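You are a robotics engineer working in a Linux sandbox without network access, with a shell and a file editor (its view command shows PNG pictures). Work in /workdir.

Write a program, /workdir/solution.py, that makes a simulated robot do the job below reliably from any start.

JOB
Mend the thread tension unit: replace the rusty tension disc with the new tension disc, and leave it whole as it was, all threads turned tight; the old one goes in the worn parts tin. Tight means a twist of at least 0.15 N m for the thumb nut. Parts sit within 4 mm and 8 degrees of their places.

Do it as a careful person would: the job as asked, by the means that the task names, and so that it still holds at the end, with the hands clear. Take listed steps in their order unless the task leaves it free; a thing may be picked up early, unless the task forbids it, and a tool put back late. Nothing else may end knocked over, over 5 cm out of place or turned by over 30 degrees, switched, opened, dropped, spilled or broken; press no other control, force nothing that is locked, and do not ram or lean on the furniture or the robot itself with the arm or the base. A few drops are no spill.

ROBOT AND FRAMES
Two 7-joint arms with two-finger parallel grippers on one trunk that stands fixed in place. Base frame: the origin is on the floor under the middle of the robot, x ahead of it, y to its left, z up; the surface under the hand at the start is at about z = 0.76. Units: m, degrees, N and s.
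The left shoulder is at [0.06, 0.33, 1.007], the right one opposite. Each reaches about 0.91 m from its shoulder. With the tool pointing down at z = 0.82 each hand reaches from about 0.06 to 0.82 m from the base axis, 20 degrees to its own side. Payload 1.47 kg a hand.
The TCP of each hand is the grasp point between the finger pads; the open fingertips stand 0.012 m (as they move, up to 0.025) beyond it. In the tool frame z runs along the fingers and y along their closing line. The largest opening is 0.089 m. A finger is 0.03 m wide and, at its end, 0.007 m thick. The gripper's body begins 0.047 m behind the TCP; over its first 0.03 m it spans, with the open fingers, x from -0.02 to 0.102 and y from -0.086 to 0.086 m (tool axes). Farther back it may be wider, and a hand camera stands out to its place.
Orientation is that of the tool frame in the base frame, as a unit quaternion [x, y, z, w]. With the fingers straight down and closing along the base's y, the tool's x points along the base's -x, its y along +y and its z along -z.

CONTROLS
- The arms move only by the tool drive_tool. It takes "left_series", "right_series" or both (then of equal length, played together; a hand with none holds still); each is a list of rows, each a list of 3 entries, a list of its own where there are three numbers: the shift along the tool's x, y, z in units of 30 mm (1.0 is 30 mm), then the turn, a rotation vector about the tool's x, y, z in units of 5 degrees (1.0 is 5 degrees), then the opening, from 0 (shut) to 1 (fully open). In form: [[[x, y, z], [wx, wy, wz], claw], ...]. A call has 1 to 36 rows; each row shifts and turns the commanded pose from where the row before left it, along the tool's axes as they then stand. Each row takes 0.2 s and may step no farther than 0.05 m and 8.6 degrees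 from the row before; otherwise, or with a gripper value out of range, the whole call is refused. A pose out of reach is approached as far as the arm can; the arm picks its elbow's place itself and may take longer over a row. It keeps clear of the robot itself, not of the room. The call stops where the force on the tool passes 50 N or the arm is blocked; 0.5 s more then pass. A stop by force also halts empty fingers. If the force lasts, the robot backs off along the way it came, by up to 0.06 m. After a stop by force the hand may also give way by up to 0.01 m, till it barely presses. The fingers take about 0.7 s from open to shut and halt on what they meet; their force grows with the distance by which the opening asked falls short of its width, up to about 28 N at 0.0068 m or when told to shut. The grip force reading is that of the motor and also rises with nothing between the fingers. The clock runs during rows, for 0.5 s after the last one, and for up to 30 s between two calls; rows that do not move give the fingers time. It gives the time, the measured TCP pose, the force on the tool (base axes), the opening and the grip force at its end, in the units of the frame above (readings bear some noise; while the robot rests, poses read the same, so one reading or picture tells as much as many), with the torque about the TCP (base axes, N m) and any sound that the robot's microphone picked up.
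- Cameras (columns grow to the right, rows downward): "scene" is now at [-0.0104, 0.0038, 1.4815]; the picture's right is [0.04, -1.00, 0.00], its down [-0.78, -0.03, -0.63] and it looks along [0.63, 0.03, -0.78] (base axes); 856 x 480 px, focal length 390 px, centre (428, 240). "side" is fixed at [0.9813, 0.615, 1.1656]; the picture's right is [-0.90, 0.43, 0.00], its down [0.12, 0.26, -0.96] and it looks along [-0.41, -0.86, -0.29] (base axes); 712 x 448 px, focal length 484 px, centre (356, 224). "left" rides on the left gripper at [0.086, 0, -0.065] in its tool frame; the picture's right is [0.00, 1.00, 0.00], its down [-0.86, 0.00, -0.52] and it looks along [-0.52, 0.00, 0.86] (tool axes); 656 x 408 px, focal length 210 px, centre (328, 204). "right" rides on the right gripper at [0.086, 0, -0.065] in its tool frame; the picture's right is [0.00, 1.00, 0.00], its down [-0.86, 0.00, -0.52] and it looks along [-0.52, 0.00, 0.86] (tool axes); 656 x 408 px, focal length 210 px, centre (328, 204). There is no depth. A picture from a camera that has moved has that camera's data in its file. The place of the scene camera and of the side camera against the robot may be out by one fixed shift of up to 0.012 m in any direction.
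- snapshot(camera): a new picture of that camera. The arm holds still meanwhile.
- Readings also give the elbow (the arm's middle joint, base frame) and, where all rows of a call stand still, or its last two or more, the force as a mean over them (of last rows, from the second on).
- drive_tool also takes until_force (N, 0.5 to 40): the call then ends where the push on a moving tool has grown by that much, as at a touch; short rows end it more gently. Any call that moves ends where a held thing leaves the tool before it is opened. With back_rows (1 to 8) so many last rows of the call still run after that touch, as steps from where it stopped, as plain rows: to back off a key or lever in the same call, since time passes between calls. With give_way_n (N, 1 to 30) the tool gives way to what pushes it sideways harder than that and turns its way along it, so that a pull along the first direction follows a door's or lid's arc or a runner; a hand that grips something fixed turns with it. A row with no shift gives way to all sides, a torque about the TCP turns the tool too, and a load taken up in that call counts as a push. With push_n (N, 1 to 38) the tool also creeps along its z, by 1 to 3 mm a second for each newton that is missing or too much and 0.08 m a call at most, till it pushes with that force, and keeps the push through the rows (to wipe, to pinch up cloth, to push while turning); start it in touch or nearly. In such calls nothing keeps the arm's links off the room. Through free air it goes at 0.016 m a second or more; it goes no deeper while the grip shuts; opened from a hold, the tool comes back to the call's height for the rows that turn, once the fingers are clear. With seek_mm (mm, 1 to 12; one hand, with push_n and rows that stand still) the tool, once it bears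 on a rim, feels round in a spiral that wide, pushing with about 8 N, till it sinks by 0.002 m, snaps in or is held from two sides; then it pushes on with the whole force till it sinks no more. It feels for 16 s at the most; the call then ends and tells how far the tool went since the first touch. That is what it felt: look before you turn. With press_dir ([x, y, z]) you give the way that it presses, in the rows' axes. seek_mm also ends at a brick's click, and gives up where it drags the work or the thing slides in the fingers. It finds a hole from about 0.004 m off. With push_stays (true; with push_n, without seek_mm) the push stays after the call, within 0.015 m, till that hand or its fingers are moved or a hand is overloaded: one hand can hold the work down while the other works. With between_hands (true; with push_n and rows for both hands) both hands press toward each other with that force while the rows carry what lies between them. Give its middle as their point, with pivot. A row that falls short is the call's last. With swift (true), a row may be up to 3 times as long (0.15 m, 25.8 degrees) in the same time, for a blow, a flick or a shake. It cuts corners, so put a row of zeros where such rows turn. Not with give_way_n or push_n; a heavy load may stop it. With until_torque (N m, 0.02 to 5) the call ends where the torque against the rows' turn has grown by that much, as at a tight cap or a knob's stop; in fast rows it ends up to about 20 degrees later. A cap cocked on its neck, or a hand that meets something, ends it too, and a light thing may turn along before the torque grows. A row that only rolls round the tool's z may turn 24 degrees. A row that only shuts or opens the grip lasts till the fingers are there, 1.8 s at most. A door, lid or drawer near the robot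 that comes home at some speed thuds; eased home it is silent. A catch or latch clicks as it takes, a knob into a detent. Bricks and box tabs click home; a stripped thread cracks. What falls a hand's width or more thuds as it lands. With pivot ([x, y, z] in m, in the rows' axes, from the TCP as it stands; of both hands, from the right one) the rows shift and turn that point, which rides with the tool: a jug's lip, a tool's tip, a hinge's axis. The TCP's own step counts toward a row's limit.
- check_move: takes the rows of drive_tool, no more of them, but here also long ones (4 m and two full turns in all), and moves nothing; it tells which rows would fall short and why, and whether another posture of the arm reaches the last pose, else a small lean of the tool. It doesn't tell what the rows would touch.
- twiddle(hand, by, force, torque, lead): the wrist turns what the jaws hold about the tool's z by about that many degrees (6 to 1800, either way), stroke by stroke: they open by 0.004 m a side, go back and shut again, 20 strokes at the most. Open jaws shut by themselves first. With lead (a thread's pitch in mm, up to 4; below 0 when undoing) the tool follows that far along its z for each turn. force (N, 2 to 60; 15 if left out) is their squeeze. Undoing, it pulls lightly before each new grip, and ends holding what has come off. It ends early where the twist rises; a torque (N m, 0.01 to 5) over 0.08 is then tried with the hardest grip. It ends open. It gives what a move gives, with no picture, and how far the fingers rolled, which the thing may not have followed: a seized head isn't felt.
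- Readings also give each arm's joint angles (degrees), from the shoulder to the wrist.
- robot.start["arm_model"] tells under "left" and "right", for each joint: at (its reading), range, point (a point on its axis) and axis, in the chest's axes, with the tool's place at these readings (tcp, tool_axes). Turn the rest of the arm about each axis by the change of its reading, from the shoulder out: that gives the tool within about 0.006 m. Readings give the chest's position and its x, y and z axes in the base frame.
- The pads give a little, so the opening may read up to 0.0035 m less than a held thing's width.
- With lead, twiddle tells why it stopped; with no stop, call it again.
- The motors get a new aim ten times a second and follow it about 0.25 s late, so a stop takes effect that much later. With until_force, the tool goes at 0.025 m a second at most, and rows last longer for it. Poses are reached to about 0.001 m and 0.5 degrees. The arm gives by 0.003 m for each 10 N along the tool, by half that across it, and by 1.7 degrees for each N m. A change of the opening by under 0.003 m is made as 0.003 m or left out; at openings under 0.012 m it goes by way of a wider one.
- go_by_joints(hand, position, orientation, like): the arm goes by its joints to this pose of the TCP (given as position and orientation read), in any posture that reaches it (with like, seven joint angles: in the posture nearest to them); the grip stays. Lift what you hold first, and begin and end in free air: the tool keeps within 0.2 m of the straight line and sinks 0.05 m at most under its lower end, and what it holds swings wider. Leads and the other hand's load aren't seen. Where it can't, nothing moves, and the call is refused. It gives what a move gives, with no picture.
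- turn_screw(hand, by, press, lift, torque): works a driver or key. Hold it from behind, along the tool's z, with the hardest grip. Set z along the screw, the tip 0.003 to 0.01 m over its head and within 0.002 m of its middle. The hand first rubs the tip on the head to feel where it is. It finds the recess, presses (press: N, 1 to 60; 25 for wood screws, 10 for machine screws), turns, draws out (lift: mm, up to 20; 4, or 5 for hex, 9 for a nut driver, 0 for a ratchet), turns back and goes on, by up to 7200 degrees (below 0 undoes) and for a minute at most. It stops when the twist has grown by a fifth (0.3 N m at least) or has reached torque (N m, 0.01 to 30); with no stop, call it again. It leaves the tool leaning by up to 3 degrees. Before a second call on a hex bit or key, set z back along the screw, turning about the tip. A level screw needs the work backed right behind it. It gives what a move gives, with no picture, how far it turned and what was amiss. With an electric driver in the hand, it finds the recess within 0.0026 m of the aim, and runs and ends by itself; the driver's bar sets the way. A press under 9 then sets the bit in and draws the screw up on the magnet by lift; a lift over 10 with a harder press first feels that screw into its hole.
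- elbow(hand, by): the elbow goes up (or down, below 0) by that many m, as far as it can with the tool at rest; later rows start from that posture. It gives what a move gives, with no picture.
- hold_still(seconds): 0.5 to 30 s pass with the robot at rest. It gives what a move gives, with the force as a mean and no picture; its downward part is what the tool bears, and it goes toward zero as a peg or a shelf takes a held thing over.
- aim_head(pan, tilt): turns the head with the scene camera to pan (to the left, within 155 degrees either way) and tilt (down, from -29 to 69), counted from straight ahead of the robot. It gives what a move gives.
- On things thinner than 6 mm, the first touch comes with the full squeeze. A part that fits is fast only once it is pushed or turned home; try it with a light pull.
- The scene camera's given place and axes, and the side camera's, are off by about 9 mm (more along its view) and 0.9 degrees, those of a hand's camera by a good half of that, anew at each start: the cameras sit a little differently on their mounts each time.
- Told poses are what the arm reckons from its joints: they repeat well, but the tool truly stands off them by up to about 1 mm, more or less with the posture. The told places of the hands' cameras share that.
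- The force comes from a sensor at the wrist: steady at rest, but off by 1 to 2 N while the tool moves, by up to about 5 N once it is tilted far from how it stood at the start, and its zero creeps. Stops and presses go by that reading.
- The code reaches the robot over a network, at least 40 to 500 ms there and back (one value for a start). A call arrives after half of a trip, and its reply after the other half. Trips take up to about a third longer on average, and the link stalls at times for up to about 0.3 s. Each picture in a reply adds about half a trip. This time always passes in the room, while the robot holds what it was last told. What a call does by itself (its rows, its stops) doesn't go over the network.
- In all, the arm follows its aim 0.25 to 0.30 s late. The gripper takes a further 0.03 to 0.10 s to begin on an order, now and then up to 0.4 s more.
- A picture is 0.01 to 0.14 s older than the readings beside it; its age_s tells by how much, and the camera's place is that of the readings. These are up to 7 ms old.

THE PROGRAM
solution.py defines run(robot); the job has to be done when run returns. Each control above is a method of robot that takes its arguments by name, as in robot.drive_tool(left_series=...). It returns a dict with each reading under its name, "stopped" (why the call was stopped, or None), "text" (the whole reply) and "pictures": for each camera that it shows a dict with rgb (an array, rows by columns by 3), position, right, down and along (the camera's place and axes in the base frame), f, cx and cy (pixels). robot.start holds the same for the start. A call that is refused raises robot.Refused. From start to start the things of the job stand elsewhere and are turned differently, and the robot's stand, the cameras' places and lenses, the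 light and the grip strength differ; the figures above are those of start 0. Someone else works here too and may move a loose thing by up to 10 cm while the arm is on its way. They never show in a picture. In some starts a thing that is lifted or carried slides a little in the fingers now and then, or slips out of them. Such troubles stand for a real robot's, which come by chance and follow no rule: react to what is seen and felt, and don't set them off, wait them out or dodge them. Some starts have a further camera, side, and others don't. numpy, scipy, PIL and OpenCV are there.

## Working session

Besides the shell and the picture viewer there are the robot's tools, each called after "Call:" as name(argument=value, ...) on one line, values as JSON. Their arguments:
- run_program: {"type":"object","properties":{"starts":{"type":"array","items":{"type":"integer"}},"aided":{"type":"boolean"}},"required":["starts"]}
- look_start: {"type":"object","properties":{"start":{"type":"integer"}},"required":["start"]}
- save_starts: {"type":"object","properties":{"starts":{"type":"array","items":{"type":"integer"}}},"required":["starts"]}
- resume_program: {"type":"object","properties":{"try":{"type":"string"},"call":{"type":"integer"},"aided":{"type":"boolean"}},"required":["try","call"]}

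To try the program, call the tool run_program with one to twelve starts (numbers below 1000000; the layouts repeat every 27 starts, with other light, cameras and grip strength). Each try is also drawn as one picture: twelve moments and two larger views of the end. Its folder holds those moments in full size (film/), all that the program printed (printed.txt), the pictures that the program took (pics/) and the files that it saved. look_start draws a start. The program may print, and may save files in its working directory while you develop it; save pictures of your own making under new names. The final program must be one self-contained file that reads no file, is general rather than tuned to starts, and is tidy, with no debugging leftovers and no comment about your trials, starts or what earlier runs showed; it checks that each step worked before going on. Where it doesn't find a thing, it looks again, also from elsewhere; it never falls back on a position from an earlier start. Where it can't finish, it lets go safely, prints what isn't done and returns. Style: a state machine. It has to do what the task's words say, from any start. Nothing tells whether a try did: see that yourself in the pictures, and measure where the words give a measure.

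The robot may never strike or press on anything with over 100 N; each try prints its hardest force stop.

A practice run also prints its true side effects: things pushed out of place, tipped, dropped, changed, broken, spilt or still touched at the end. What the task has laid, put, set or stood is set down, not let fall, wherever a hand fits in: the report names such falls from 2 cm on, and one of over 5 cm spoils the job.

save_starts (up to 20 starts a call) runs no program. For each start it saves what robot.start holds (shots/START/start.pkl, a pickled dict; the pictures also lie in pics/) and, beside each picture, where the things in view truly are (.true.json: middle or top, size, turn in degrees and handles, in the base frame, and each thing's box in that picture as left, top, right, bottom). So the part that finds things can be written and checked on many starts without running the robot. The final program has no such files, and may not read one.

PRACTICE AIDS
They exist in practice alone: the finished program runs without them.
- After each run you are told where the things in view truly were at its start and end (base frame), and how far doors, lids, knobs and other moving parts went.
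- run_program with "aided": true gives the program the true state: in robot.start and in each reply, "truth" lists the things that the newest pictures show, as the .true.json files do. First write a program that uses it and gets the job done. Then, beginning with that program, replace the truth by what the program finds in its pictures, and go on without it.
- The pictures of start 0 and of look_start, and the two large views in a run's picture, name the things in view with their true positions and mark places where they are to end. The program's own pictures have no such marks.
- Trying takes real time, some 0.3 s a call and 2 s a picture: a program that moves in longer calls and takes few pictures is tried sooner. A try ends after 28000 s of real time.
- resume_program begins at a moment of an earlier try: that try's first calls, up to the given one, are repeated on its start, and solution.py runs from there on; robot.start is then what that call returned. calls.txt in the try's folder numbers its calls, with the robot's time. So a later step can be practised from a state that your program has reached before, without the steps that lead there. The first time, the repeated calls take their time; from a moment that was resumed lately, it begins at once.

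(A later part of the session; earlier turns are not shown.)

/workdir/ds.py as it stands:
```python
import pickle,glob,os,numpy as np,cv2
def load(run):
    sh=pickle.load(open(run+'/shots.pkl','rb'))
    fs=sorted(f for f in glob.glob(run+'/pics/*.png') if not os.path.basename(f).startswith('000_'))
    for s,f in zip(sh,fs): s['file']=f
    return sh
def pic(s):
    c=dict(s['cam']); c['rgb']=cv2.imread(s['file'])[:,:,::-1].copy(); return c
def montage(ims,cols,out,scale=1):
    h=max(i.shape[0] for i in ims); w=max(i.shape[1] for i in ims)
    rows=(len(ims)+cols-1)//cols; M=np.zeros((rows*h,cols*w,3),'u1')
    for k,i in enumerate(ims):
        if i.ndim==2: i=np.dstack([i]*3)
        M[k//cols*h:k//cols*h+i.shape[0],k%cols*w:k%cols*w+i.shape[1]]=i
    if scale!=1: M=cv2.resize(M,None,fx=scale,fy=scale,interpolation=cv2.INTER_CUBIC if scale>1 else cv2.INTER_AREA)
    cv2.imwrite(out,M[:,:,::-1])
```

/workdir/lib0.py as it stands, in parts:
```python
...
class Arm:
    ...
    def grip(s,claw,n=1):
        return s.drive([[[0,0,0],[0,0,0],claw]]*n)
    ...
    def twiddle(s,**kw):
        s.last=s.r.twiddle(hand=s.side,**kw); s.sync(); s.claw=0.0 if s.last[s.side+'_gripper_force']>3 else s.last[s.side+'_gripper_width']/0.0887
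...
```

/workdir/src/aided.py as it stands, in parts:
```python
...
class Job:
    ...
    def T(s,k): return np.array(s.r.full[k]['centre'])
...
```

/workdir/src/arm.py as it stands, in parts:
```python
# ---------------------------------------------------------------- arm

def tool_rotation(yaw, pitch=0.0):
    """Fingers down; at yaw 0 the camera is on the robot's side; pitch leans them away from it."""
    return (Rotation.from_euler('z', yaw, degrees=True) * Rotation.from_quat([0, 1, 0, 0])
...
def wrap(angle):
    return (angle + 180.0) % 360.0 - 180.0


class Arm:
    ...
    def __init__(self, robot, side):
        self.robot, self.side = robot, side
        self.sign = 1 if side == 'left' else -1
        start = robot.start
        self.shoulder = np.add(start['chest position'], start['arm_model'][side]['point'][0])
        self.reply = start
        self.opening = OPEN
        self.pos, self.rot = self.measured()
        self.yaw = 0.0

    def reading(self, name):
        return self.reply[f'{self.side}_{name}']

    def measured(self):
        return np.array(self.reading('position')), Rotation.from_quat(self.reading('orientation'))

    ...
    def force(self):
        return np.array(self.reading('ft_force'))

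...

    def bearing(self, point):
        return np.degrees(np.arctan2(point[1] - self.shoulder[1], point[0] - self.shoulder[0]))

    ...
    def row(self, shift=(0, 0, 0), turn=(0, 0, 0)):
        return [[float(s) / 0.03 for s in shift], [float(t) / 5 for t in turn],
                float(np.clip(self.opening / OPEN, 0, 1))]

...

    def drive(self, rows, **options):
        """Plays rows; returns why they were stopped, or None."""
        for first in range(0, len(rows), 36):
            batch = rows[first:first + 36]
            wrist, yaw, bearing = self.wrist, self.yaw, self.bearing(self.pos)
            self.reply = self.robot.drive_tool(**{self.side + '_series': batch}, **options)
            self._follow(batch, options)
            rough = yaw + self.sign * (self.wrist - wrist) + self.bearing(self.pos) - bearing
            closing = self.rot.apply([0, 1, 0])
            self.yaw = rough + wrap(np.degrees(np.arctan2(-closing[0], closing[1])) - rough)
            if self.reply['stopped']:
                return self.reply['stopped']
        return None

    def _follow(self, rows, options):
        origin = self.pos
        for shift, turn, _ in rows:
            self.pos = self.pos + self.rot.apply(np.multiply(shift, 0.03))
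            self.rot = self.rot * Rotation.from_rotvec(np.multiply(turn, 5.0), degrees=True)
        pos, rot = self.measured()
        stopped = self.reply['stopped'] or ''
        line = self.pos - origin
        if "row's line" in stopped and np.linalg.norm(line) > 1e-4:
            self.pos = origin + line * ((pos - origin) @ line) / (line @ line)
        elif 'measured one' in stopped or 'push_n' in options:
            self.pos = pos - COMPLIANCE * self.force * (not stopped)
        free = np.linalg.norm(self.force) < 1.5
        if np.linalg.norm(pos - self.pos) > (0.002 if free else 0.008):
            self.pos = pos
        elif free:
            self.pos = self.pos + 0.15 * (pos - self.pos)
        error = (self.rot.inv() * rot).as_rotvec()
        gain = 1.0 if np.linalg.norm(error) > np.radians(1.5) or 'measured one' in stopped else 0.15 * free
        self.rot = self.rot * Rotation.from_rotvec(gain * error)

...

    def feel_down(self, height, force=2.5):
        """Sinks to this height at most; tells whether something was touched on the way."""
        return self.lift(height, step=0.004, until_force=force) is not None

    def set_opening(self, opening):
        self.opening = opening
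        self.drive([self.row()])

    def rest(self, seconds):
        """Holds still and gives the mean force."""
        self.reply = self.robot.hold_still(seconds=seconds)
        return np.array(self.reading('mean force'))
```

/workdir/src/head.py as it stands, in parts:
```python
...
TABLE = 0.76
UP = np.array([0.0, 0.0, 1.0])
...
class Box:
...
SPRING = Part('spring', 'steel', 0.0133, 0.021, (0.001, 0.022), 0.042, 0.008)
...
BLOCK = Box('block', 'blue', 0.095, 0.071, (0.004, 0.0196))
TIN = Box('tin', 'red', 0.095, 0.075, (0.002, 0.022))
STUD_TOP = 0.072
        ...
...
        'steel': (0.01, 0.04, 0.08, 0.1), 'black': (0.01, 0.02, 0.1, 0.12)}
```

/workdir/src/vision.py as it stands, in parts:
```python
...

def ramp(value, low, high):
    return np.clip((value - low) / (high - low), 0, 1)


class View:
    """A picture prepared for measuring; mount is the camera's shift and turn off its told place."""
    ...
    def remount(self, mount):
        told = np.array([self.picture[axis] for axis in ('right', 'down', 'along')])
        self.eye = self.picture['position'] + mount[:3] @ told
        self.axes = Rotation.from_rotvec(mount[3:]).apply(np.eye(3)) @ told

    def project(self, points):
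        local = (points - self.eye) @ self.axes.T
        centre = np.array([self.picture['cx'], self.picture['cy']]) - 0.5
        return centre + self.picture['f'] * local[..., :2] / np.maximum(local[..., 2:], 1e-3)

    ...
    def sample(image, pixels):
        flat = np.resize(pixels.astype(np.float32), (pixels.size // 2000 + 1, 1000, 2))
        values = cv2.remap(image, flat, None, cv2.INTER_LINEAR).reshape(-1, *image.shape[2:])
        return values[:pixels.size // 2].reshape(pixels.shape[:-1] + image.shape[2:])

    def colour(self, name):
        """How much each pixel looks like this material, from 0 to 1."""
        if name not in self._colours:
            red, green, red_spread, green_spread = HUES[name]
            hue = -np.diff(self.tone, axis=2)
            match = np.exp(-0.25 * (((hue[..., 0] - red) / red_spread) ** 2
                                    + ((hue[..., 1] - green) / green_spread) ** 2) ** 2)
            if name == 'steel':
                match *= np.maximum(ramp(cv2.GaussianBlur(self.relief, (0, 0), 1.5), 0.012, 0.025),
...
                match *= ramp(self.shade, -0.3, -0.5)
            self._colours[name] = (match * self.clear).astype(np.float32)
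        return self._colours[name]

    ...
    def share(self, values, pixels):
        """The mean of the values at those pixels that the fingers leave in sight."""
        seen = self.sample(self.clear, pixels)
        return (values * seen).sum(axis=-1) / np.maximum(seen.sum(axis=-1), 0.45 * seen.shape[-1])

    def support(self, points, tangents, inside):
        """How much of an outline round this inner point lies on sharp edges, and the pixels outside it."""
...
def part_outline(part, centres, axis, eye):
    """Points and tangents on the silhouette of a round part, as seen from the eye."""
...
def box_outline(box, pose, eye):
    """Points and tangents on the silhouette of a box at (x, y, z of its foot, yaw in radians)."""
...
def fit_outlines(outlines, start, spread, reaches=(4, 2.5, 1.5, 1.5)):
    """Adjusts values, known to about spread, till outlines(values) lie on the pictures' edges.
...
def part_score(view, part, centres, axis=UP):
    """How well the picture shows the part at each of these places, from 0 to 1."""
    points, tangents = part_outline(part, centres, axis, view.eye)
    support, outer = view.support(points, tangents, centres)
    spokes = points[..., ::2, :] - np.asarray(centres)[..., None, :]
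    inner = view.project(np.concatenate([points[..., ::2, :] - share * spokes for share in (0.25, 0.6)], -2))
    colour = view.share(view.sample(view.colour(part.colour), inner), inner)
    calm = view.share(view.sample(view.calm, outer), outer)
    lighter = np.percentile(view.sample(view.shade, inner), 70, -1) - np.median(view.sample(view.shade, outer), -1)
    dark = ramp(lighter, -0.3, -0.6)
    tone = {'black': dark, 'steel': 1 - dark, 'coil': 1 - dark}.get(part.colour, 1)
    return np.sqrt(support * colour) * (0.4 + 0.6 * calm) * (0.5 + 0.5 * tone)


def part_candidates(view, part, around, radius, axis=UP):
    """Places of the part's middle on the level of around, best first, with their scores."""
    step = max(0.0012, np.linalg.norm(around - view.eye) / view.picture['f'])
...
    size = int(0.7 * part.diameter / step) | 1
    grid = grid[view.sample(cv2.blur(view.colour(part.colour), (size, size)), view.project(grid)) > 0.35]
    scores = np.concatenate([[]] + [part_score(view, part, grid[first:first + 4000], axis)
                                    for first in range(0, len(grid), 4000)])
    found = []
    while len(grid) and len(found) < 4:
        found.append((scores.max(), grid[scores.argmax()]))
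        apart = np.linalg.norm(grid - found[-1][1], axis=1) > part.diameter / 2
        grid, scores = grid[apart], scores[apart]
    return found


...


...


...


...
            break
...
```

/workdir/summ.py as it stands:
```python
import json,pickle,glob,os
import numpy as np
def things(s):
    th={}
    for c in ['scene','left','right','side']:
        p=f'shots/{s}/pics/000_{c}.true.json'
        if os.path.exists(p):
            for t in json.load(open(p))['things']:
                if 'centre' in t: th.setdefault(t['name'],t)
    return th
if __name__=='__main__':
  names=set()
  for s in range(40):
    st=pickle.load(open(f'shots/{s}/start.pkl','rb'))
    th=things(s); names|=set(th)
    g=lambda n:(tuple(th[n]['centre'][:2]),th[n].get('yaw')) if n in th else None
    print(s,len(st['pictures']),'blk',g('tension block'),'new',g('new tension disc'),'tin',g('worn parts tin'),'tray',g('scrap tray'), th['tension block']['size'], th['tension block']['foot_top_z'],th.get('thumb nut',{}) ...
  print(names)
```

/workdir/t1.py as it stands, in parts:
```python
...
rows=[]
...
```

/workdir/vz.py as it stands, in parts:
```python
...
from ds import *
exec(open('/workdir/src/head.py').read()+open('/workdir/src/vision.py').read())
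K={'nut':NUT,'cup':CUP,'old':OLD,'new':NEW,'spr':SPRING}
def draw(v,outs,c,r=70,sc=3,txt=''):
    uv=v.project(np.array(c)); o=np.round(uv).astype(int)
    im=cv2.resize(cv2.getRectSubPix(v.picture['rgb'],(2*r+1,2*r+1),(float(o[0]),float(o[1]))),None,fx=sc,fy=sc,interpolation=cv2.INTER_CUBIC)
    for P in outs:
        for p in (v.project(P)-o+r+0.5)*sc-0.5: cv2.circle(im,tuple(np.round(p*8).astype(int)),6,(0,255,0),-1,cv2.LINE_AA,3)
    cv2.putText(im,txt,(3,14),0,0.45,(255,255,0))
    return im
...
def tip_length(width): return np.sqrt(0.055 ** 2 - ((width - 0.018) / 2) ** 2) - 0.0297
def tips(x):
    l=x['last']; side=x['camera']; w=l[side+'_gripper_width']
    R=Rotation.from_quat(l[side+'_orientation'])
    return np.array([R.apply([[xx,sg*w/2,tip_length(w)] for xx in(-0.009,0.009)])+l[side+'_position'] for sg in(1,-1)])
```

View /workdir/pics/a.png

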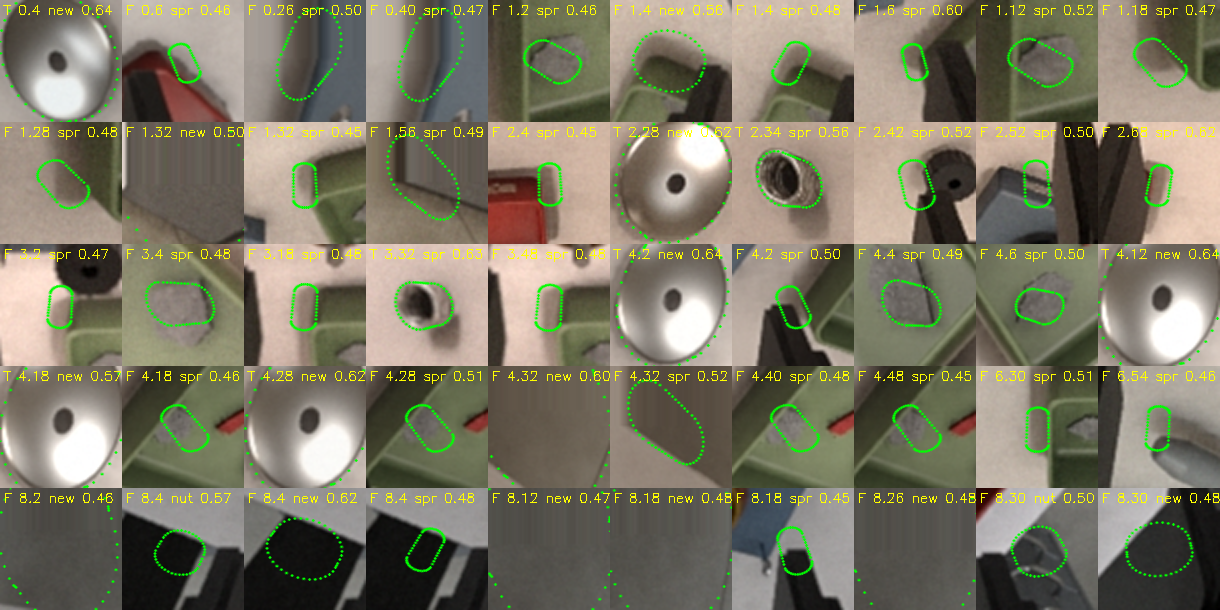

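```bash
cd /workdir; python3 - <<'EOF'
s=open('/workdir/src/vision.py').read()
s=s.replace("""            if name == 'steel':
                match *= np.maximum(ramp(cv2.GaussianBlur(self.relief, (0, 0), 1.5), 0.012, 0.025),
                                    ramp(self.shade, -0.4, -0.6))
            else:
                match *= ramp(self.shade, -0.3, -0.5) if name in ('black', 'blue') else 1
""","""            if name == 'steel':
                match *= np.maximum(ramp(cv2.GaussianBlur(self.relief, (0, 0), 1.5), 0.012, 0.025),
                                    ramp(np.abs(self.shade), 0.25, 0.45))
            elif name == 'coil':
                grain = np.abs(cv2.Laplacian(cv2.GaussianBlur(self.shade, (0, 0), 0.7), -1))
                match *= ramp(cv2.GaussianBlur(grain, (0, 0), 1.5), 0.012, 0.025)
            elif name in ('black', 'blue'):
                match *= ramp(self.shade, -0.3, -0.5)
""").replace("{'black': dark, 'steel': 1 - dark}","{'black': dark, 'steel': 1 - dark, 'coil': 1 - dark}")
s+='''

def level_grid(around, radius, step):
    ticks = np.arange(-int(radius / step), int(radius / step) + 1) * step
    return around + np.stack(np.meshgrid(ticks, ticks, [0.0], indexing='ij'), -1)[:, :, 0]


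def box_score(view, box, pose):
    points, tangents = box_outline(box, pose, view.eye)
    centre = pose[:3] + box.rim[1] * UP
    inner = view.project(centre + 0.75 * (points - centre) * [1, 1, 0])
    colour = view.share(view.sample(view.colour(box.colour), inner), inner)
    return np.sqrt(view.support(points, tangents, centre)[0] * colour)


def fit_box(view, box, pose, reaches=(4, 2.5, 1.5)):
    return fit_outlines(lambda trial: [(view, *box_outline(box, trial, view.eye))],
                        pose, [0.005, 0.005, 1e-6, 0.1], reaches)


def find_box(view, box, around, radius):
    """The best pose of a box standing on the level of around, and its score."""
    step = 0.003
    grid = level_grid(around, radius + 0.05, step)
    colour = view.sample(view.colour(box.colour), view.project(grid + box.rim[1] * UP))
    patch = level_grid(0, 0.075, step)
    matches = []
    for yaw in np.radians(np.arange(0, 180, 10)):
        local = np.abs(patch @ Rotation.from_rotvec(yaw * UP).as_matrix())
        outside = np.maximum(local[..., 0] - box.length / 2, local[..., 1] - box.width / 2)
        inner, band = outside < 0, (outside > 0.004) & (outside < 0.016)
        matches.append(cv2.filter2D(colour, -1, inner / inner.sum() - band / band.sum()))
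    match = np.max(matches, axis=0) * (np.linalg.norm(grid - around, axis=-1) < radius)
    best = (None, 0.0)
    for _ in range(3):
        peak = np.unravel_index(match.argmax(), match.shape)
        if match[peak] < 0.25:
            break
        yaw = np.radians(10 * np.argmax([each[peak] for each in matches]))
        pixels = 0.008 * view.picture['f'] / np.linalg.norm(grid[peak] - view.eye)
        pose = fit_box(view, box, np.append(grid[peak], yaw), np.geomspace(max(pixels, 2), 1.5, 4))
        best = max(best, (pose, box_score(view, box, pose)), key=lambda each: each[1])
        match[np.linalg.norm(grid - grid[peak], axis=-1) < 0.06] = 0
    return best
'''
s=s.replace("""    ticks = np.arange(-radius, radius + step, step)
    grid = np.stack(np.meshgrid(ticks, ticks, [0.0]), -1).reshape(-1, 3)
    grid = around + grid[np.linalg.norm(grid, axis=1) <= radius]
""","""    grid = level_grid(around, radius, step).reshape(-1, 3)
""")
open('/workdir/src/vision.py','w').write(s)
s=open('/workdir/src/head.py').read()
s=s.replace("'spring', 'steel'","'spring', 'coil'").replace("'black': (0.01, 0.02, 0.1, 0.12)}","'coil': (0.01, 0.03, 0.1, 0.12),\n        'black': (0.01, 0.02, 0.1, 0.12)}")
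open('/workdir/src/head.py','w').write(s)
EOF
python3 t_err.py | grep -E "spr|new"; python3 t_find.py
cat > t_scene.py <<'EOF'
exec(open('/workdir/vz.py').read())
from summ import things
L=[(s,pic(load(f'/workdir/runs/013_start{s}')[0])) for s in (0,1,2,3,4,5,6,7,8,9,11,14)]+[(s,pickle.load(open(f'/workdir/shots/{s}/start.pkl','rb'))['pictures']['scene']) for s in range(10,40)]
for s,c in L:
    t0=time.time(); v=View(c); T=things(s); a=np.array([0.6,0,TABLE])
    b,sb=find_box(v,BLOCK,a,0.5); t,st=find_box(v,TIN,a,0.5)
    eb=b[:2]-T['tension block']['centre'][:2] if b is not None else np.zeros(2); et=t[:2]-T['worn parts tin']['centre'][:2] if t is not None else np.zeros(2)
    F=part_candidates(v,NEW,a+0.004*UP,0.4); pd=np.array(T['new tension disc']['centre'][:2])+eb
    print(s,(eb*1000).round(),'%.2f'%sb,((et-eb)*1000).round(),'%.2f'%st,' '.join('%.2f%s'%(sc,'*' if np.hypot(*(q[:2]-pd))<0.015 else '') for sc,q in F),'%.1f'%(time.time()-t0))
EOF
python3 t_scene.py
```

```text
new held         19 [-0.11 -0.07  0.74] [0.51 0.42 0.12] min score 0.45
new table 0.79   9 [-0.1   0.1   0.71] [0.61 0.28 0.1 ] min score 0.49
new table 0.82   9 [-0.03  0.05  0.78] [0.49 0.37 0.14] min score 0.44
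new table 0.87   9 [ 0.13 -0.06  0.86] [0.48 0.34 0.05] min score 0.78
spr held         36 [-0.5   0.32  0.59] [0.75 0.62 0.11] min score 0.37
spr table 0.79   18 [ 0.1  -0.07  0.6 ] [0.72 0.63 0.07] min score 0.46
spr table 0.82   9 [ 0.11 -0.25  0.78] [0.5  0.47 0.06] min score 0.70
spr table 0.87   18 [ 0.37 -0.29  0.78] [0.61 0.45 0.06] min score 0.70
cup false 15 [0.13 0.13 0.15 0.2  0.22]
cup true 11 [0.72 0.77 0.89 0.95 0.95]
new false 78 [0.21 0.25 0.4  0.56 0.62]
new true 17 [0.6  0.61 0.78 0.92 0.93]
nut false 75 [0.19 0.2  0.29 0.47 0.58]
nut true 23 [0.67 0.68 0.81 0.9  0.91]
old false 8 [0.18 0.18 0.21 0.24 0.25]
old true 7 [0.61 0.66 0.79 0.84 0.86]
spr false 53 [0.29 0.34 0.43 0.54 0.62]
spr true 15 [0.58 0.63 0.79 0.86 0.87]
0.10408582938344856 57
0 [5. 3.] 0.84 [ 2. -3.] 0.74 0.68* 0.53 0.53 0.51 2.4
1 [  4. -12.] 0.85 [5. 0.] 0.82 0.94* 0.54 0.53 0.52 2.2
2 [-4. 19.] 0.86 [ 3. -5.] 0.62 0.96* 0.57 0.53 0.50 1.4
3 [ -6. -11.] 0.81 [ 0. -1.] 0.54 0.97* 0.58 0.55 0.54 1.5
4 [-18.   6.] 0.83 [ 5. -2.] 0.73 0.94* 0.63 0.55 0.52 2.1
5 [-25.  11.] 0.88 [ 9. -5.] 0.80 0.90* 0.54 0.54 0.50 2.2
6 [-13.  19.] 0.77 [ 4. -6.] 0.78 0.93* 0.55 0.53 0.53 1.4
7 [-2.  5.] 0.85 [-1. -2.] 0.82 0.93* 0.55 0.55 0.51 1.9
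8 [-4. 11.] 0.81 [-7.  5.] 0.75 0.83* 0.66 0.52 0.52 1.8
9 [-14.   4.] 0.86 [ 473. -506.] 0.76 0.89* 0.59 0.57 0.54 1.3
11 [-20.  16.] 0.78 [  8. -10.] 0.73 0.97* 0.62 0.53 0.51 1.7
14 [ 6. -9.] 0.81 [-5. -0.] 0.79 0.97* 0.55 0.53 0.49 1.3
10 [-7. 16.] 0.78 [ 3. -8.] 0.83 0.96* 0.52 0.52 0.52 1.4
11 [-16.  14.] 0.78 [ 6. -8.] 0.78 0.60 0.57 0.55 0.54 1.8
12 [-8. 11.] 0.83 [-0. -0.] 0.81 0.92* 0.67 0.64 0.60 1.3
13 [ -2. -14.] 0.83 [-2. -2.] 0.68 0.97* 0.57 0.53 0.52 1.7
14 [ 6. -9.] 0.80 [-5. -0.] 0.79 0.97* 0.58 0.56 0.50 1.6
15 [-9. -4.] 0.75 [ 2. -2.] 0.79 0.91* 0.57 0.55 0.52 1.4
16 [-22. -11.] 0.82 [ 6. -2.] 0.85 0.96* 0.56 0.54 0.51 1.3
17 [-13.   8.] 0.78 [ 2. -3.] 0.55 0.77* 0.55 0.53 0.50 1.7
18 [-18.   1.] 0.82 [0. 1.] 0.79 0.96* 0.53 0.51 0.50 1.6
19 [-23.  -1.] 0.84 [-4. -5.] 0.58 0.69* 0.54 0.53 0.53 1.8
20 [5. 9.] 0.87 [ 1. -4.] 0.81 0.93* 0.56 0.53 0.52 2.3
21 [  5. -10.] 0.78 [2. 2.] 0.82 0.93* 0.52 0.52 0.51 2.1
22 [-46.   3.] 0.80 [ 6. -6.] 0.79 0.92* 0.53 0.51 0.51 2.5
23 [12.  5.] 0.78 [2. 1.] 0.70 0.97* 0.61 0.54 0.53 2.4
24 [-0. 18.] 0.81 [ 4. -1.] 0.73 0.93* 0.53 0.53 0.52 2.0
25 [  8. -33.] 0.88 [ 7. -1.] 0.82 0.89* 0.55 0.55 0.53 1.9
26 [-30. -11.] 0.84 [-4. -7.] 0.75 0.94* 0.53 0.52 0.52 2.4
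27 [4. 6.] 0.84 [ 1. -1.] 0.82 0.70* 0.55 0.53 0.52 2.0
28 [-12.  -0.] 0.83 [-0. -1.] 0.82 0.91* 0.55 0.55 0.53 1.6
29 [-10.   1.] 0.84 [ 3. -1.] 0.61 0.94* 0.54 0.53 0.51 2.3Traceback (most recent call last):
  File "/workdir/t_scene.py", line 7, in <module>
    eb=b[:2]-T['tension block']['centre'][:2] if b is not None else np.zeros(2); et=t[:2]-T['worn parts tin']['centre'][:2] if t is not None else np.zeros(2)
                                                                                          ~^^^^^^^^^^^^^^^^^^
KeyError: 'worn parts tin'
```

```bash
cd /workdir; cat > t_tin.py <<'EOF'
exec(open('/workdir/vz.py').read())
M=pickle.load(open('/workdir/mounts.pkl','rb')); out=[]; ims=[]
for s in (0,1,2,3,4,6,8,9,14):
    sh=load(f'/workdir/runs/013_start{s}'); m,off=M[s]; V=[]
    for i,x in enumerate(sh[1:]):
        l=x['last']; tcp=np.array(l[x['camera']+'_position']); T=x['truth']['tin']
        if np.hypot(*(T['centre']-tcp)[:2])<0.02: V.append(View(pic(x),m,tips(x))); p0=np.r_[np.array(T['centre'][:2])+off[:2],TABLE,np.radians(T['yaw'])]
    q=fit_outlines(lambda q:[(v,*box_outline(Box('','red',q[4],q[5],q[6:8]),q[:4],v.eye)) for v in V],np.r_[p0,.095,.075,.002,.022],[.0005,.0005,1e-5,.05,.003,.003,.005,.002])
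    out.append(q[4:]*1000); r=[]
    for v in V:
        t,sc=find_box(v,TIN,p0[:3]+[0.03,0.02,0],0.15); r.append(((t-p0)[:2]*1000).round(1).tolist()+[round(sc,2)])
    print(s,out[-1].round(1),r)
    if s in(2,3,9): ims+=[draw(v,[box_outline(TIN,q[:4],v.eye)[0]],p0[:3],75,1.5) for v in V[:2]]
print(np.mean(out,0)); montage(ims,6,'/workdir/pics/a.png')
EOF
python3 t_tin.py
```

```text
0 [94.7 75.6 -7.4 20.2] [[-1.7, -1.8, np.float64(0.72)], [4.2, 1.4, np.float64(0.58)]]
1 [93.1 72.1 10.1 22.3] [[-0.7, -1.1, np.float64(0.64)], [3.9, -0.2, np.float64(0.68)]]
2 [94.  72.8  5.9 22. ] [[2.4, -0.4, np.float64(0.73)], [2.5, -0.3, np.float64(0.82)]]
3 [93.7 73.7  1.1 21.8] [[4.4, 14.2, np.float64(0.17)], [-0.7, -1.4, np.float64(0.93)]]
4 [93.7 72.2  3.8 21.3] [[1.7, 0.3, np.float64(0.54)], [1.3, 0.0, np.float64(0.67)]]
6 [93.4 70.7  5.3 22.3] [[3.0, 0.8, np.float64(0.57)], [2.8, 0.8, np.float64(0.65)]]
8 [94.4 71.6  3.8 21.2] [[2.1, -0.2, np.float64(0.66)], [1.3, -0.6, np.float64(0.78)]]
9 [93.8 73.  12.  21.4] [[2.1, -1.9, np.float64(0.66)], [2.5, -1.9, np.float64(0.66)]]
14 [94.7 75.4  0.2 20.9] [[-0.8, 0.2, np.float64(0.77)], [-0.8, 0.3, np.float64(0.83)]]
[93.92835205 73.02229941  3.85924786 21.48818858]
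```

View /workdir/pics/a.png

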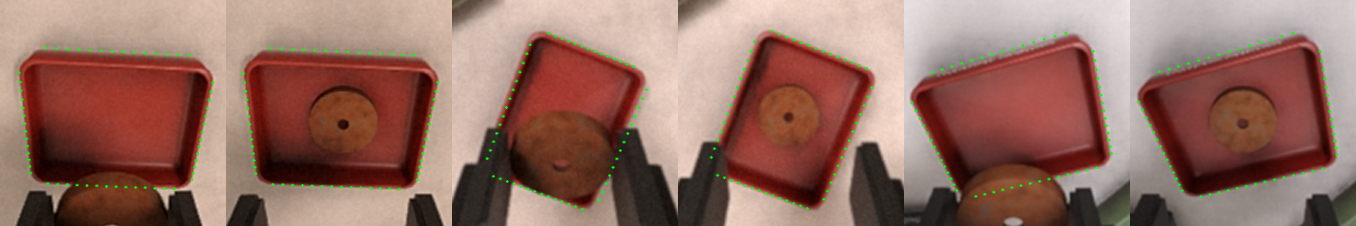

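```bash
cd /workdir; sed -i "s/0.095, 0.075, (0.002, 0.022))/0.094, 0.073, (0.007, 0.0215))/" src/head.py; grep -h "feel_down<go" runs/013_*/log.txt | grep "w0.0" | awk '{printf "%s ",$7}'; echo; grep -E "^#22[0-3] " runs/013_start9/log.txt | cut -c1-150; sed -n '219,224p' runs/013_start9/calls.txt | cut -c1-150
cp solution.py src/aided_build.py
cat src/head.py src/arm.py > solution.py; cat >> solution.py <<'EOF'

def run(robot):
    def show(r,t):
        T={x['name']:x for x in r.get('truth',[])}
        print(t,r['left_wrist_torque'],r['left_gripper_width'],r['left_gripper_force'],r['left_joint angles'][6],[(T[k]['yaw']) for k in('thumb nut','tension block') if k in T],[l for l in r['text'].split('\n') if not l.startswith(('time_s','left','right','chest','head'))])
    show(robot.start,'start')
    for i in range(3):
        r=robot.twiddle(hand='left',by=90,force=60,torque=0.3,lead=1); show(r,'tw')
EOF
```

```text
862.8] 862.3] 861.9] 861.7] 861.8] 861.9] 862.2] 862.8] 862.0] 862.7] 861.9] 861.0] 
#220 362s drive<go l [466.5, 91.3, 849.8] ln-0.2,-0.4 yw59 j-99 F[-0.6, -1.4, -0.2] Tz-0.06 w25.6/28 STOP 27 (left hand): the torque grew by the amoun
#221 snap 65 left snap<go 
#222 364s drive<wind<go l [466.9, 91.3, 850.0] ln-0.4,-0.4 yw159 j-5 F[-0.8, -0.4, -0.3] Tz0.02 w37.6/0  
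#223 366s drive<set_opening<go l [466.9, 91.2, 850.0] ln-0.2,-0.3 yw159 j-5 F[-0.3, 0.3, -0.3] Tz0.02 w25.6/29  
219 355.4 s drive_tool
220 361.6 s drive_tool
221 361.8 s snapshot
222 364.4 s drive_tool
223 365.6 s drive_tool
224 366.8 s drive_tool
```

Call:
resume_program(try="013_start9", call=222, aided=true)

```text
start 9: the program ran to its end; ended at 407 s after 3 calls; force stops 0; side effects: none; picture: runs/014_start9/film.png
truly, at the start (base frame, m): tension block middle [0.467, 0.091, 0.796], turned -135.0 degrees; new tension disc middle [0.589, 0.104, 0.764], turned -87.0 degrees; brass pressure disc middle [0.468, 0.091, 0.803], turned -135.0 degrees; tension spring middle [0.468, 0.091, 0.812], turned -135.0 degrees; thumb nut middle [0.467, 0.091, 0.83], turned -135.0 degrees; rusty tension disc middle [0.468, 0.091, 0.795], turned -135.0 degrees; worn parts tin top [0.467, 0.24, 0.764], turned -124.0 degrees; worn parts tin middle [0.467, 0.24, 0.771], turned -124.0 degrees; felt offcut middle [0.588, 0.24, 0.765], turned -20.0 degrees; scrap tray middle [0.6, 0.24, 0.775], turned -90.0 degrees; felt offcut middle [0.612, 0.206, 0.765], turned 50.0 degrees; felt offcut middle [0.615, 0.274, 0.765], turned -90.0 degrees; reverse button middle [0.8, 0.167, 0.978], slid to -0.0 (shut 0.0, open 0.003); start stop button middle [0.8, 0.167, 0.942], slid to -0.0 (shut 0.0, open 0.003); stitch length dial middle [0.794, -0.099, 0.978], turned to -20.0 degrees (shut -60.0, open 60.0); speed slider middle [0.795, 0.05, 0.983], slid to 0.0 (shut 0.0, open 0.04)
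truly, at the end (base frame, m): tension block middle [0.467, 0.091, 0.796], turned -135.0 degrees; new tension disc middle [0.468, 0.091, 0.795], turned -45.0 degrees; brass pressure disc middle [0.468, 0.091, 0.803], turned -125.0 degrees; tension spring middle [0.468, 0.091, 0.812], turned -127.0 degrees; thumb nut middle [0.467, 0.091, 0.83], turned 55.0 degrees; rusty tension disc middle [0.468, 0.239, 0.768], turned 173.0 degrees; worn parts tin top [0.467, 0.24, 0.764], turned -124.0 degrees; worn parts tin middle [0.467, 0.24, 0.771], turned -124.0 degrees; felt offcut middle [0.612, 0.206, 0.765], turned 50.0 degrees; felt offcut middle [0.588, 0.24, 0.765], turned -20.0 degrees; scrap tray middle [0.6, 0.24, 0.775], turned -90.0 degrees; felt offcut middle [0.615, 0.274, 0.765], turned -90.0 degrees; bobbin cover middle [0.773, 0.16, 0.829], slid to 0.0 (shut 0.0, open 0.034); accessory drawer middle [0.792, 0.04, 0.788], slid to 0.0 (shut 0.0, open 0.065); power switch middle [0.755, -0.089, 0.796], slid to 0.0 (shut 0.0, open 0.022); start stop button middle [0.8, 0.167, 0.942], slid to -0.0 (shut 0.0, open 0.003)
truly, parts that move: reverse button slides from 0 (shut) to 3 (open) mm: -0 at the start, -0 to -0 on the way, -0 at the end; start stop button slides from 0 (shut) to 3 (open) mm: -0 at the start, -0 to -0 on the way, -0 at the end; stitch length dial turns from -60 (shut) to 60 (open) degrees: -20 at the start, -20 to -20 on the way, -20 at the end; speed slider slides from 0 (shut) to 40 (open) mm: 0 at the start, 0 to 0 on the way, 0 at the end; bobbin cover slides from 0 (shut) to 34 (open) mm: 0 at the start, 0 to 0 on the way, 0 at the end; accessory drawer slides from 0 (shut) to 65 (open) mm: 0 at the start, 0 to 0 on the way, 0 at the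 end; power switch slides from 0 (shut) to 22 (open) mm: 0 at the start, 0 to 0 on the way, 0 at the end; stitch pattern dial turns from -60 (shut) to 60 (open) degrees: -60 at the start, -60 to -60 on the way, -60 at the end
start [0.08, -0.11, 0.02] 0.0376 0.0 -5.2 [94.0, -135.0] []
tw [-0.01, -0.04, 0.01] 0.0388 0.0 -23.0 [61.0, -135.0] ['fingers rolled: 51.0', 'strokes: 2', 'stopped: the twist at the wrist rose to the torque asked for']
tw [0.02, -0.08, 0.0] 0.038 0.0 -25.4 [58.0, -135.0] ['fingers rolled: 1.0', 'strokes: 2', 'stopped: the twist at the wrist rose to the torque asked for']
tw [0.0, -0.08, 0.01] 0.038 0.0 -28.4 [55.0, -135.0] ['fingers rolled: 1.0', 'strokes: 2', 'stopped: the twist at the wrist rose to the torque asked for']
```

```bash
cd /workdir; grep -E "wind<go" runs/013_start14/log.txt | tail -1 | cut -c1-120; sed -i "s/left_/right_/g; s/hand='left'/hand='right'/; s/by=90/by=45/" solution.py; tail -8 solution.py | cut -c1-150
```

```text
#230 358s drive<wind<go r [623.0, -173.7, 848.0] ln0.1,-0.2 yw-169 j7 F[-0.4, -0.7, 0.3] Tz0.00 w36.7/0  

def run(robot):
    def show(r,t):
        T={x['name']:x for x in r.get('truth',[])}
        print(t,r['right_wrist_torque'],r['right_gripper_width'],r['right_gripper_force'],r['right_joint angles'][6],[(T[k]['yaw']) for k in('thumb nu
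    show(robot.start,'start')
    for i in range(3):
        r=robot.twiddle(hand='right',by=45,force=60,torque=0.3,lead=1); show(r,'tw')
```

Call:
resume_program(try="013_start14", call=230, aided=true)

```text
start 14: the program ran to its end; ended at 398 s after 3 calls; force stops 0; side effects: none; picture: runs/015_start14/film.png
truly, at the start (base frame, m): tension block middle [0.629, -0.171, 0.796], turned -137.0 degrees; new tension disc middle [0.754, -0.08, 0.764], turned 116.0 degrees; brass pressure disc middle [0.629, -0.171, 0.803], turned -137.0 degrees; tension spring middle [0.629, -0.171, 0.812], turned -137.0 degrees; thumb nut middle [0.629, -0.171, 0.83], turned -137.0 degrees; rusty tension disc middle [0.629, -0.171, 0.795], turned -137.0 degrees; worn parts tin top [0.559, -0.008, 0.764], turned -77.0 degrees; worn parts tin middle [0.559, -0.008, 0.771], turned -77.0 degrees
truly, at the end (base frame, m): tension block middle [0.623, -0.174, 0.796], turned -137.0 degrees; new tension disc middle [0.623, -0.174, 0.795], turned 47.0 degrees; brass pressure disc middle [0.623, -0.174, 0.803], turned -135.0 degrees; tension spring middle [0.624, -0.175, 0.812], turned -135.0 degrees; thumb nut middle [0.623, -0.174, 0.83], turned -52.0 degrees; rusty tension disc middle [0.558, -0.009, 0.768], turned -46.0 degrees; worn parts tin top [0.559, -0.008, 0.764], turned -77.0 degrees; worn parts tin middle [0.559, -0.008, 0.771], turned -77.0 degrees; felt offcut middle [0.712, 0.056, 0.765], turned 50.0 degrees; accessory drawer middle [0.892, -0.11, 0.788], slid to 0.0 (shut 0.0, open 0.065); felt offcut middle [0.688, 0.09, 0.765], turned -20.0 degrees; scrap tray middle [0.7, 0.09, 0.775], turned -90.0 degrees; bobbin cover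 middle [0.873, 0.01, 0.829], slid to 0.0 (shut 0.0, open 0.034); felt offcut middle [0.715, 0.124, 0.765], turned -90.0 degrees; felt patch middle [0.82, -0.415, 0.761], turned -85.0 degrees; presser foot lever middle [0.92, -0.037, 0.909], turned to -0.0 degrees (shut 0.0, open 55.0)
truly, parts that move: stitch length dial turns from -60 (shut) to 60 (open) degrees: -20 at the start, -20 to -20 on the way, -20 at the end; stitch pattern dial turns from -60 (shut) to 60 (open) degrees: -60 at the start, -60 to -60 on the way, -60 at the end; power switch slides from 0 (shut) to 22 (open) mm: 0 at the start, 0 to 0 on the way, 0 at the end; bobbin winder lever slides from 0 (shut) to 20 (open) mm: -0 at the start, -0 to -0 on the way, -0 at the end; accessory drawer slides from 0 (shut) to 65 (open) mm: 0 at the start, 0 to 0 on the way, 0 at the end; bobbin cover slides from 0 (shut) to 34 (open) mm: 0 at the start, 0 to 0 on the way, 0 at the end; handwheel turns from 0 (shut) to 360 (open) degrees: -0 at the start, -0 to -0 on the way, -0 at the end; bobbin winder shaft turns from 0 (shut) to 360 (open) degrees: 0 at the start, 0 to 0 on the way, 0 at the end
start [0.11, -0.04, 0.0] 0.0367 0.1 6.8 [-15.0, -137.0] []
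tw [0.04, 0.01, 0.0] 0.0377 0.2 17.0 [-45.0, -137.0] ['fingers rolled: 33.0', 'strokes: 2', 'stopped: the twist at the wrist rose to the torque asked for']
tw [0.07, -0.01, 0.01] 0.0377 0.0 20.3 [-48.0, -137.0] ['fingers rolled: 1.0', 'strokes: 2', 'stopped: the twist at the wrist rose to the torque asked for']
tw [0.03, -0.02, 0.0] 0.0377 0.0 23.3 [-52.0, -137.0] ['fingers rolled: 1.0', 'strokes: 2', 'stopped: the twist at the wrist rose to the torque asked for']
```

```bash
cd /workdir; cat > src/head.py <<'EOF'
"""Mends the thread tension unit: swaps the rusty disc for the new one and screws the unit tight.

The head camera gives a rough map of the table. The working hand's camera, calibrated on the unit
itself, measures each thing just before it is handled. Every step is checked by sight or by touch.
"""
from dataclasses import dataclass
from enum import Enum, auto

import cv2
import numpy as np
from scipy import ndimage
from scipy.optimize import least_squares
from scipy.spatial.transform import Rotation

UP = np.array([0.0, 0.0, 1.0])


@dataclass(frozen=True)
class Part:
    """A round part. rim is the span of its widest section above its underside, seat the height of
    its underside in the unit, clearance that of the fingertips above its underside in a grip."""
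    name: str
    colour: str
    diameter: float
    height: float
    rim: tuple
    seat: float
    clearance: float


@dataclass(frozen=True)
class Box:
    """A rectangular thing; rim is the span of its side walls above the table."""
    name: str
    colour: str
    length: float
    width: float
    rim: tuple


OLD = Part('rusty disc', 'rust', 0.0393, 0.008, (0.001, 0.0085), 0.031, 0.0015)
NEW = Part('new disc', 'steel', 0.0393, 0.008, (0.001, 0.0085), 0.031, 0.002)
CUP = Part('pressure disc', 'brass', 0.0305, 0.008, (0.003, 0.0097), 0.039, 0.0025)
SPRING = Part('spring', 'coil', 0.0133, 0.021, (0.001, 0.022), 0.042, 0.008)
NUT = Part('thumb nut', 'black', 0.0245, 0.015, (0.0057, 0.0153), 0.063, 0.0025)
BLOCK = Box('tension block', 'blue', 0.095, 0.071, (0.004, 0.0196))
TIN = Box('worn parts tin', 'red', 0.094, 0.073, (0.007, 0.0215))
MENDED = [NEW, CUP, SPRING, NUT]

TABLE = 0.76
TIN_FLOOR = 0.004
STUD_TOP = 0.072
THREAD_PITCH = 0.001
THREAD_LENGTH = 0.006
TWIST = 0.3
CARRY = 0.113

OPEN = 0.0887
COMPLIANCE = np.array([0.00015, 0.00015, 0.0003])

# Hue as the log ratios red/green and green/blue against the table: their middles and spreads.
HUES = {'blue': (-0.14, -0.11, 0.06, 0.06), 'red': (0.72, 0.06, 0.2, 0.12),
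        'rust': (0.49, 0.38, 0.13, 0.13), 'brass': (0.19, 0.88, 0.17, 0.48),
        'steel': (0.01, 0.04, 0.08, 0.1), 'coil': (0.01, 0.03, 0.1, 0.12),
        'black': (0.01, 0.02, 0.1, 0.12), 'table': (0.0, 0.0, 0.08, 0.08)}

EOF
python3 - <<'EOF'
s=open('/workdir/src/arm.py').read()
s=s.replace("# ---------------------------------------------------------------- arm\n","\n\n# ---------------------------------------------------------------- arm\n")
s=s.replace("""        self.yaw = 0.0

""","""        self.yaw = 0.0
        self.camera = self.rot.inv().apply(start['pictures'][side]['position'] - self.pos)

""",1)
s=s.replace('''    def bearing(self, point):''','''    def fingertips(self):
        """The two inner corners of each fingertip."""
        pos, rot = self.measured()
        return np.array([[pos + rot.apply([x, side * self.width / 2, tip_length(self.width)])
                          for x in (-0.009, 0.009)] for side in (1, -1)])

    def bearing(self, point):''')
a=s.index("    def drive("); b=s.index("    def _follow(")
s=s[:a]+'''    def drive(self, rows, **options):
        """Plays rows; returns why they were stopped, or None."""
        for first in range(0, len(rows), 36):
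            batch = rows[first:first + 36]
            self._take(self.robot.drive_tool(**{self.side + '_series': batch}, **options), batch, options)
            if self.reply['stopped']:
                return self.reply['stopped']
        return None

    def twist(self, angle, torque):
        """Turns what is between the fingers clockwise with the hardest grip; tells whether the
        torque was reached, and how far the fingers rolled."""
        reply = self.robot.twiddle(hand=self.side, by=angle, force=60, torque=torque, lead=1000 * THREAD_PITCH)
        self._take(reply, [], {})
        self.pos, self.rot = self.measured()
        self.opening = self.width
        return 'torque asked' in (reply['stopped'] or ''), abs(reply['fingers rolled'])

    def _take(self, reply, rows, options):
        wrist, bearing = self.wrist, self.bearing(self.pos)
        self.reply = reply
        self._follow(rows, options)
        rough = self.yaw + self.sign * (self.wrist - wrist) + self.bearing(self.pos) - bearing
        closing = self.rot.apply([0, 1, 0])
        self.yaw = rough + wrap(np.degrees(np.arctan2(-closing[0], closing[1])) - rough)

'''+s[b:]
s=s.replace('''        for shift, turn, _ in rows:
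            self.pos = self.pos + self.rot.apply(np.multiply(shift, 0.03))
''','''        for shift, turn, _ in rows:
            self.pos = self.pos + self.rot.apply(np.multiply(shift, 0.03))
''')
a=s.index("    def feel_down("); b=s.index("    def set_opening(")
s=s[:a]+'''    def feel_to(self, target, force=2.5):
        """Creeps toward the target till something bears the hand; gives the way that is left."""
        left = np.linalg.norm(target - self.pos)
        while left > 0.0015:
            count = int(np.ceil(left / 0.004))
            step = self.row(self.rot.inv().apply((target - self.pos) / count))
            stopped = self.drive([step] * count, until_force=force)
            before, left = left, np.linalg.norm(target - self.pos)
            if not stopped or 'force' not in stopped or before - left < 0.0015 or left < 0.008:
                break
        return left

    def feel_down(self, height, force=2.5):
        return self.feel_to(np.append(self.pos[:2], height), force)

'''+s[b:]
s=s.replace('''        self.reply = self.robot.hold_still(seconds=seconds)
        return np.array(self.reading('mean force'))''','''        self.reply = self.robot.hold_still(seconds=seconds)''').replace('''        """Holds still and gives the mean force."""\n''','')
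open('/workdir/src/arm.py','w').write(s)
s=open('/workdir/src/vision.py').read()
s=s.replace("""            elif name in ('black', 'blue'):""","""            elif name == 'table':
                match *= self.calm * ramp(self.shade, -0.7, -0.5)
            elif name in ('black', 'blue'):""")
s+='''

def fit_part(view, part, centre):
    """The place of an upright part close to centre, on the same level, and its score."""
    centre = fit_outlines(lambda trial: [(view, *part_outline(part, trial, UP, view.eye))],
                          centre, [0.003, 0.003, 1e-6], (3, 2, 1.5))
    return centre, part_score(view, part, centre)


def calibrate(views, poses, level):
    """The block's pose and the camera's mount, from views of the whole unit from all round."""
    told = np.array([[view.picture[axis] for axis in ('right', 'down', 'along')] for view in views])
    across = np.cross(UP, told[:, 0])
    system = np.concatenate([np.column_stack([np.eye(2), -right[:2], -ahead[:2]])
                             for right, ahead in zip(told[:, 0], across)])
    x, y, right, ahead = np.linalg.lstsq(system, np.ravel([pose[:2] for pose in poses]), rcond=None)[0]
    shift = told[0] @ (right * told[0, 0] + ahead * across[0])

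    def outlines(values):
        lines = []
        for view in views:
            view.remount(values[4:])
            nut = values[:3] + (NUT.seat + NUT.height / 2) * UP
            lines += [(view, *box_outline(BLOCK, values[:4], view.eye)),
                      (view, *part_outline(NUT, nut, UP, view.eye))]
        return lines

    values = fit_outlines(outlines, [x, y, level, poses[0][3], *shift, 0, 0, 0],
                          [0.005, 0.005, 1e-6, 0.1, 0.005, 0.005, 0.008, 0.01, 0.01, 0.01],
                          (10, 7, 5, 3, 2, 1.5, 1.5))
    outlines(values)
    return values[:4], values[4:]


class TableMap:
    """How far each point of the table is from any thing or edge, as the head camera sees it."""

    STEP = 0.003

    def __init__(self, view, around):
        self.grid = level_grid(around, 0.5, self.STEP)
        pixels = view.project(self.grid)
        plain = ndimage.binary_opening(view.sample(view.colour('table'), pixels) > 0.5, iterations=2)
        labels = ndimage.label(plain)[0]
        close = np.linalg.norm(self.grid - around, axis=-1) < 0.1
        free = labels == np.bincount(labels[close & plain], minlength=1).argmax()
        self.room = ndimage.distance_transform_edt(np.pad(free & plain, 1))[1:-1, 1:-1] * self.STEP
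        top = np.zeros(free.shape, np.uint8)
        cv2.fillConvexPoly(top, cv2.convexHull(cv2.findNonZero(free.astype(np.uint8))), 1)
        self.margin = ndimage.distance_transform_edt(np.pad(top, 1))[1:-1, 1:-1] * self.STEP

    def at(self, layer, points):
        cells = (np.asarray(points)[..., :2] - self.grid[0, 0, :2]) / self.STEP
        return View.sample(layer.astype(np.float32), cells[..., ::-1])

    def block_off(self, point, radius):
        self.room = np.minimum(self.room, np.maximum(spacing(self.grid, point) - radius, 0))
'''
s=s.replace('''def ramp(''','''def spacing(first, second):
    """The distance between points as seen from above."""
    return np.linalg.norm(np.asarray(first)[..., :2] - np.asarray(second)[..., :2], axis=-1)


def ramp(''')
open('/workdir/src/vision.py','w').write(s)
EOF
cat > t_map.py <<'EOF'
exec(open('/workdir/vz.py').read())
ims=[]; M=pickle.load(open('/workdir/mounts.pkl','rb'))
for s in (0,1,2,3,4,5,6,7,8,9,11,14):
    sh=load(f'/workdir/runs/013_start{s}'); v=View(pic(sh[0]))
    b,sb=find_box(v,BLOCK,np.array([0.6,0,TABLE]),0.4); m=TableMap(v,b[:3])
    im=v.sample(v.picture['rgb'],v.project(m.grid)).copy(); im[m.room==0]//=2; im[m.room>0.06,0]//=2; im[(m.margin==0),1]//=3
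    ims.append(im[::-1,::-1][50:260])
    V=[View(pic(x)) for x in sh[2:6]]; F=[find_box(u,BLOCK,b[:3],0.08) for u in V]
    p,mt=calibrate(V,[f[0] for f in F],TABLE)
    print(s,np.round([f[1] for f in F],2),((p[:2]-sh[1]['truth']['blk']['centre'][:2]-M[s][1][:2])*1000).round(1),((mt-M[s][0])[:3]*1000).round(1),np.degrees(mt-M[s][0])[3:].round(2),np.round([box_score(u,BLOCK,p) for u in V],2),np.round([part_score(u,NUT,p[:3]+0.0705*UP) for u in V],2))
montage(ims,4,'/workdir/pics/a.png')
EOF
python3 t_map.py
```

```text
0 [0.44 0.36 0.5  0.38] [ 0. -0.] [-0.2  0.9  0.1] [ 0.26  0.07 -0.21] [0.82 0.75 0.81 0.76] [0.7  0.73 0.79 0.68]
1 [0.81 0.84 0.71 0.77] [-0.  0.] [-0.4  0.5 -0. ] [ 0.16  0.13 -0.12] [0.82 0.85 0.7  0.79] [0.71 0.65 0.7  0.67]
2 [0.55 0.52 0.4  0.57] [ 0.1 -0. ] [-0.2  0.5  0.1] [ 0.13  0.09 -0.22] [0.81 0.81 0.76 0.78] [0.78 0.71 0.73 0.72]
3 [0.75 0.76 0.69 0.79] [0.1 0. ] [0.3 1.4 0.2] [ 0.4  -0.12 -0.08] [0.75 0.75 0.69 0.79] [0.55 0.69 0.75 0.72]
4 [0.83 0.72 0.8  0.82] [ 0.1 -0. ] [-0.8  1.1  0.2] [ 0.33  0.29 -0.4 ] [0.84 0.73 0.78 0.81] [0.71 0.71 0.75 0.68]
5 [0.69 0.63 0.43 0.47] [ 0. -0.] [-0.2  0.3 -0. ] [ 0.05  0.06 -0.28] [0.84 0.8  0.81 0.78] [0.71 0.7  0.73 0.57]
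6 [0.82 0.82 0.78 0.82] [0. 0.] [-0.6  0.7 -0. ] [ 0.19  0.18 -0.51] [0.82 0.83 0.77 0.8 ] [0.69 0.71 0.68 0.73]
7 [0.52 0.75 0.59 0.74] [0. 0.] [-0.6  1.   0.1] [ 0.32  0.17 -0.43] [0.82 0.8  0.68 0.82] [0.73 0.71 0.67 0.69]
8 [0.8  0.8  0.61 0.77] [-0.1 -0. ] [-0.1  1.1  0.1] [0.33 0.05 0.09] [0.8  0.78 0.73 0.76] [0.77 0.72 0.68 0.69]
9 [0.82 0.71 0.81 0.76] [-0.1 -0. ] [-1.5 -0.5 -0.2] [-0.14  0.54 -1.38] [0.82 0.7  0.81 0.81] [0.71 0.78 0.65 0.73]
11 [0.8  0.74 0.79 0.8 ] [0. 0.] [0.9 1.1 0.2] [ 0.33 -0.33  0.39] [0.8  0.71 0.79 0.8 ] [0.73 0.67 0.76 0.67]
14 [0.5  0.41 0.56 0.42] [0.1 0. ] [ 0.7  0.3 -0.1] [ 0.11 -0.25  0.48] [0.81 0.77 0.8  0.77] [0.71 0.68 0.76 0.76]
```

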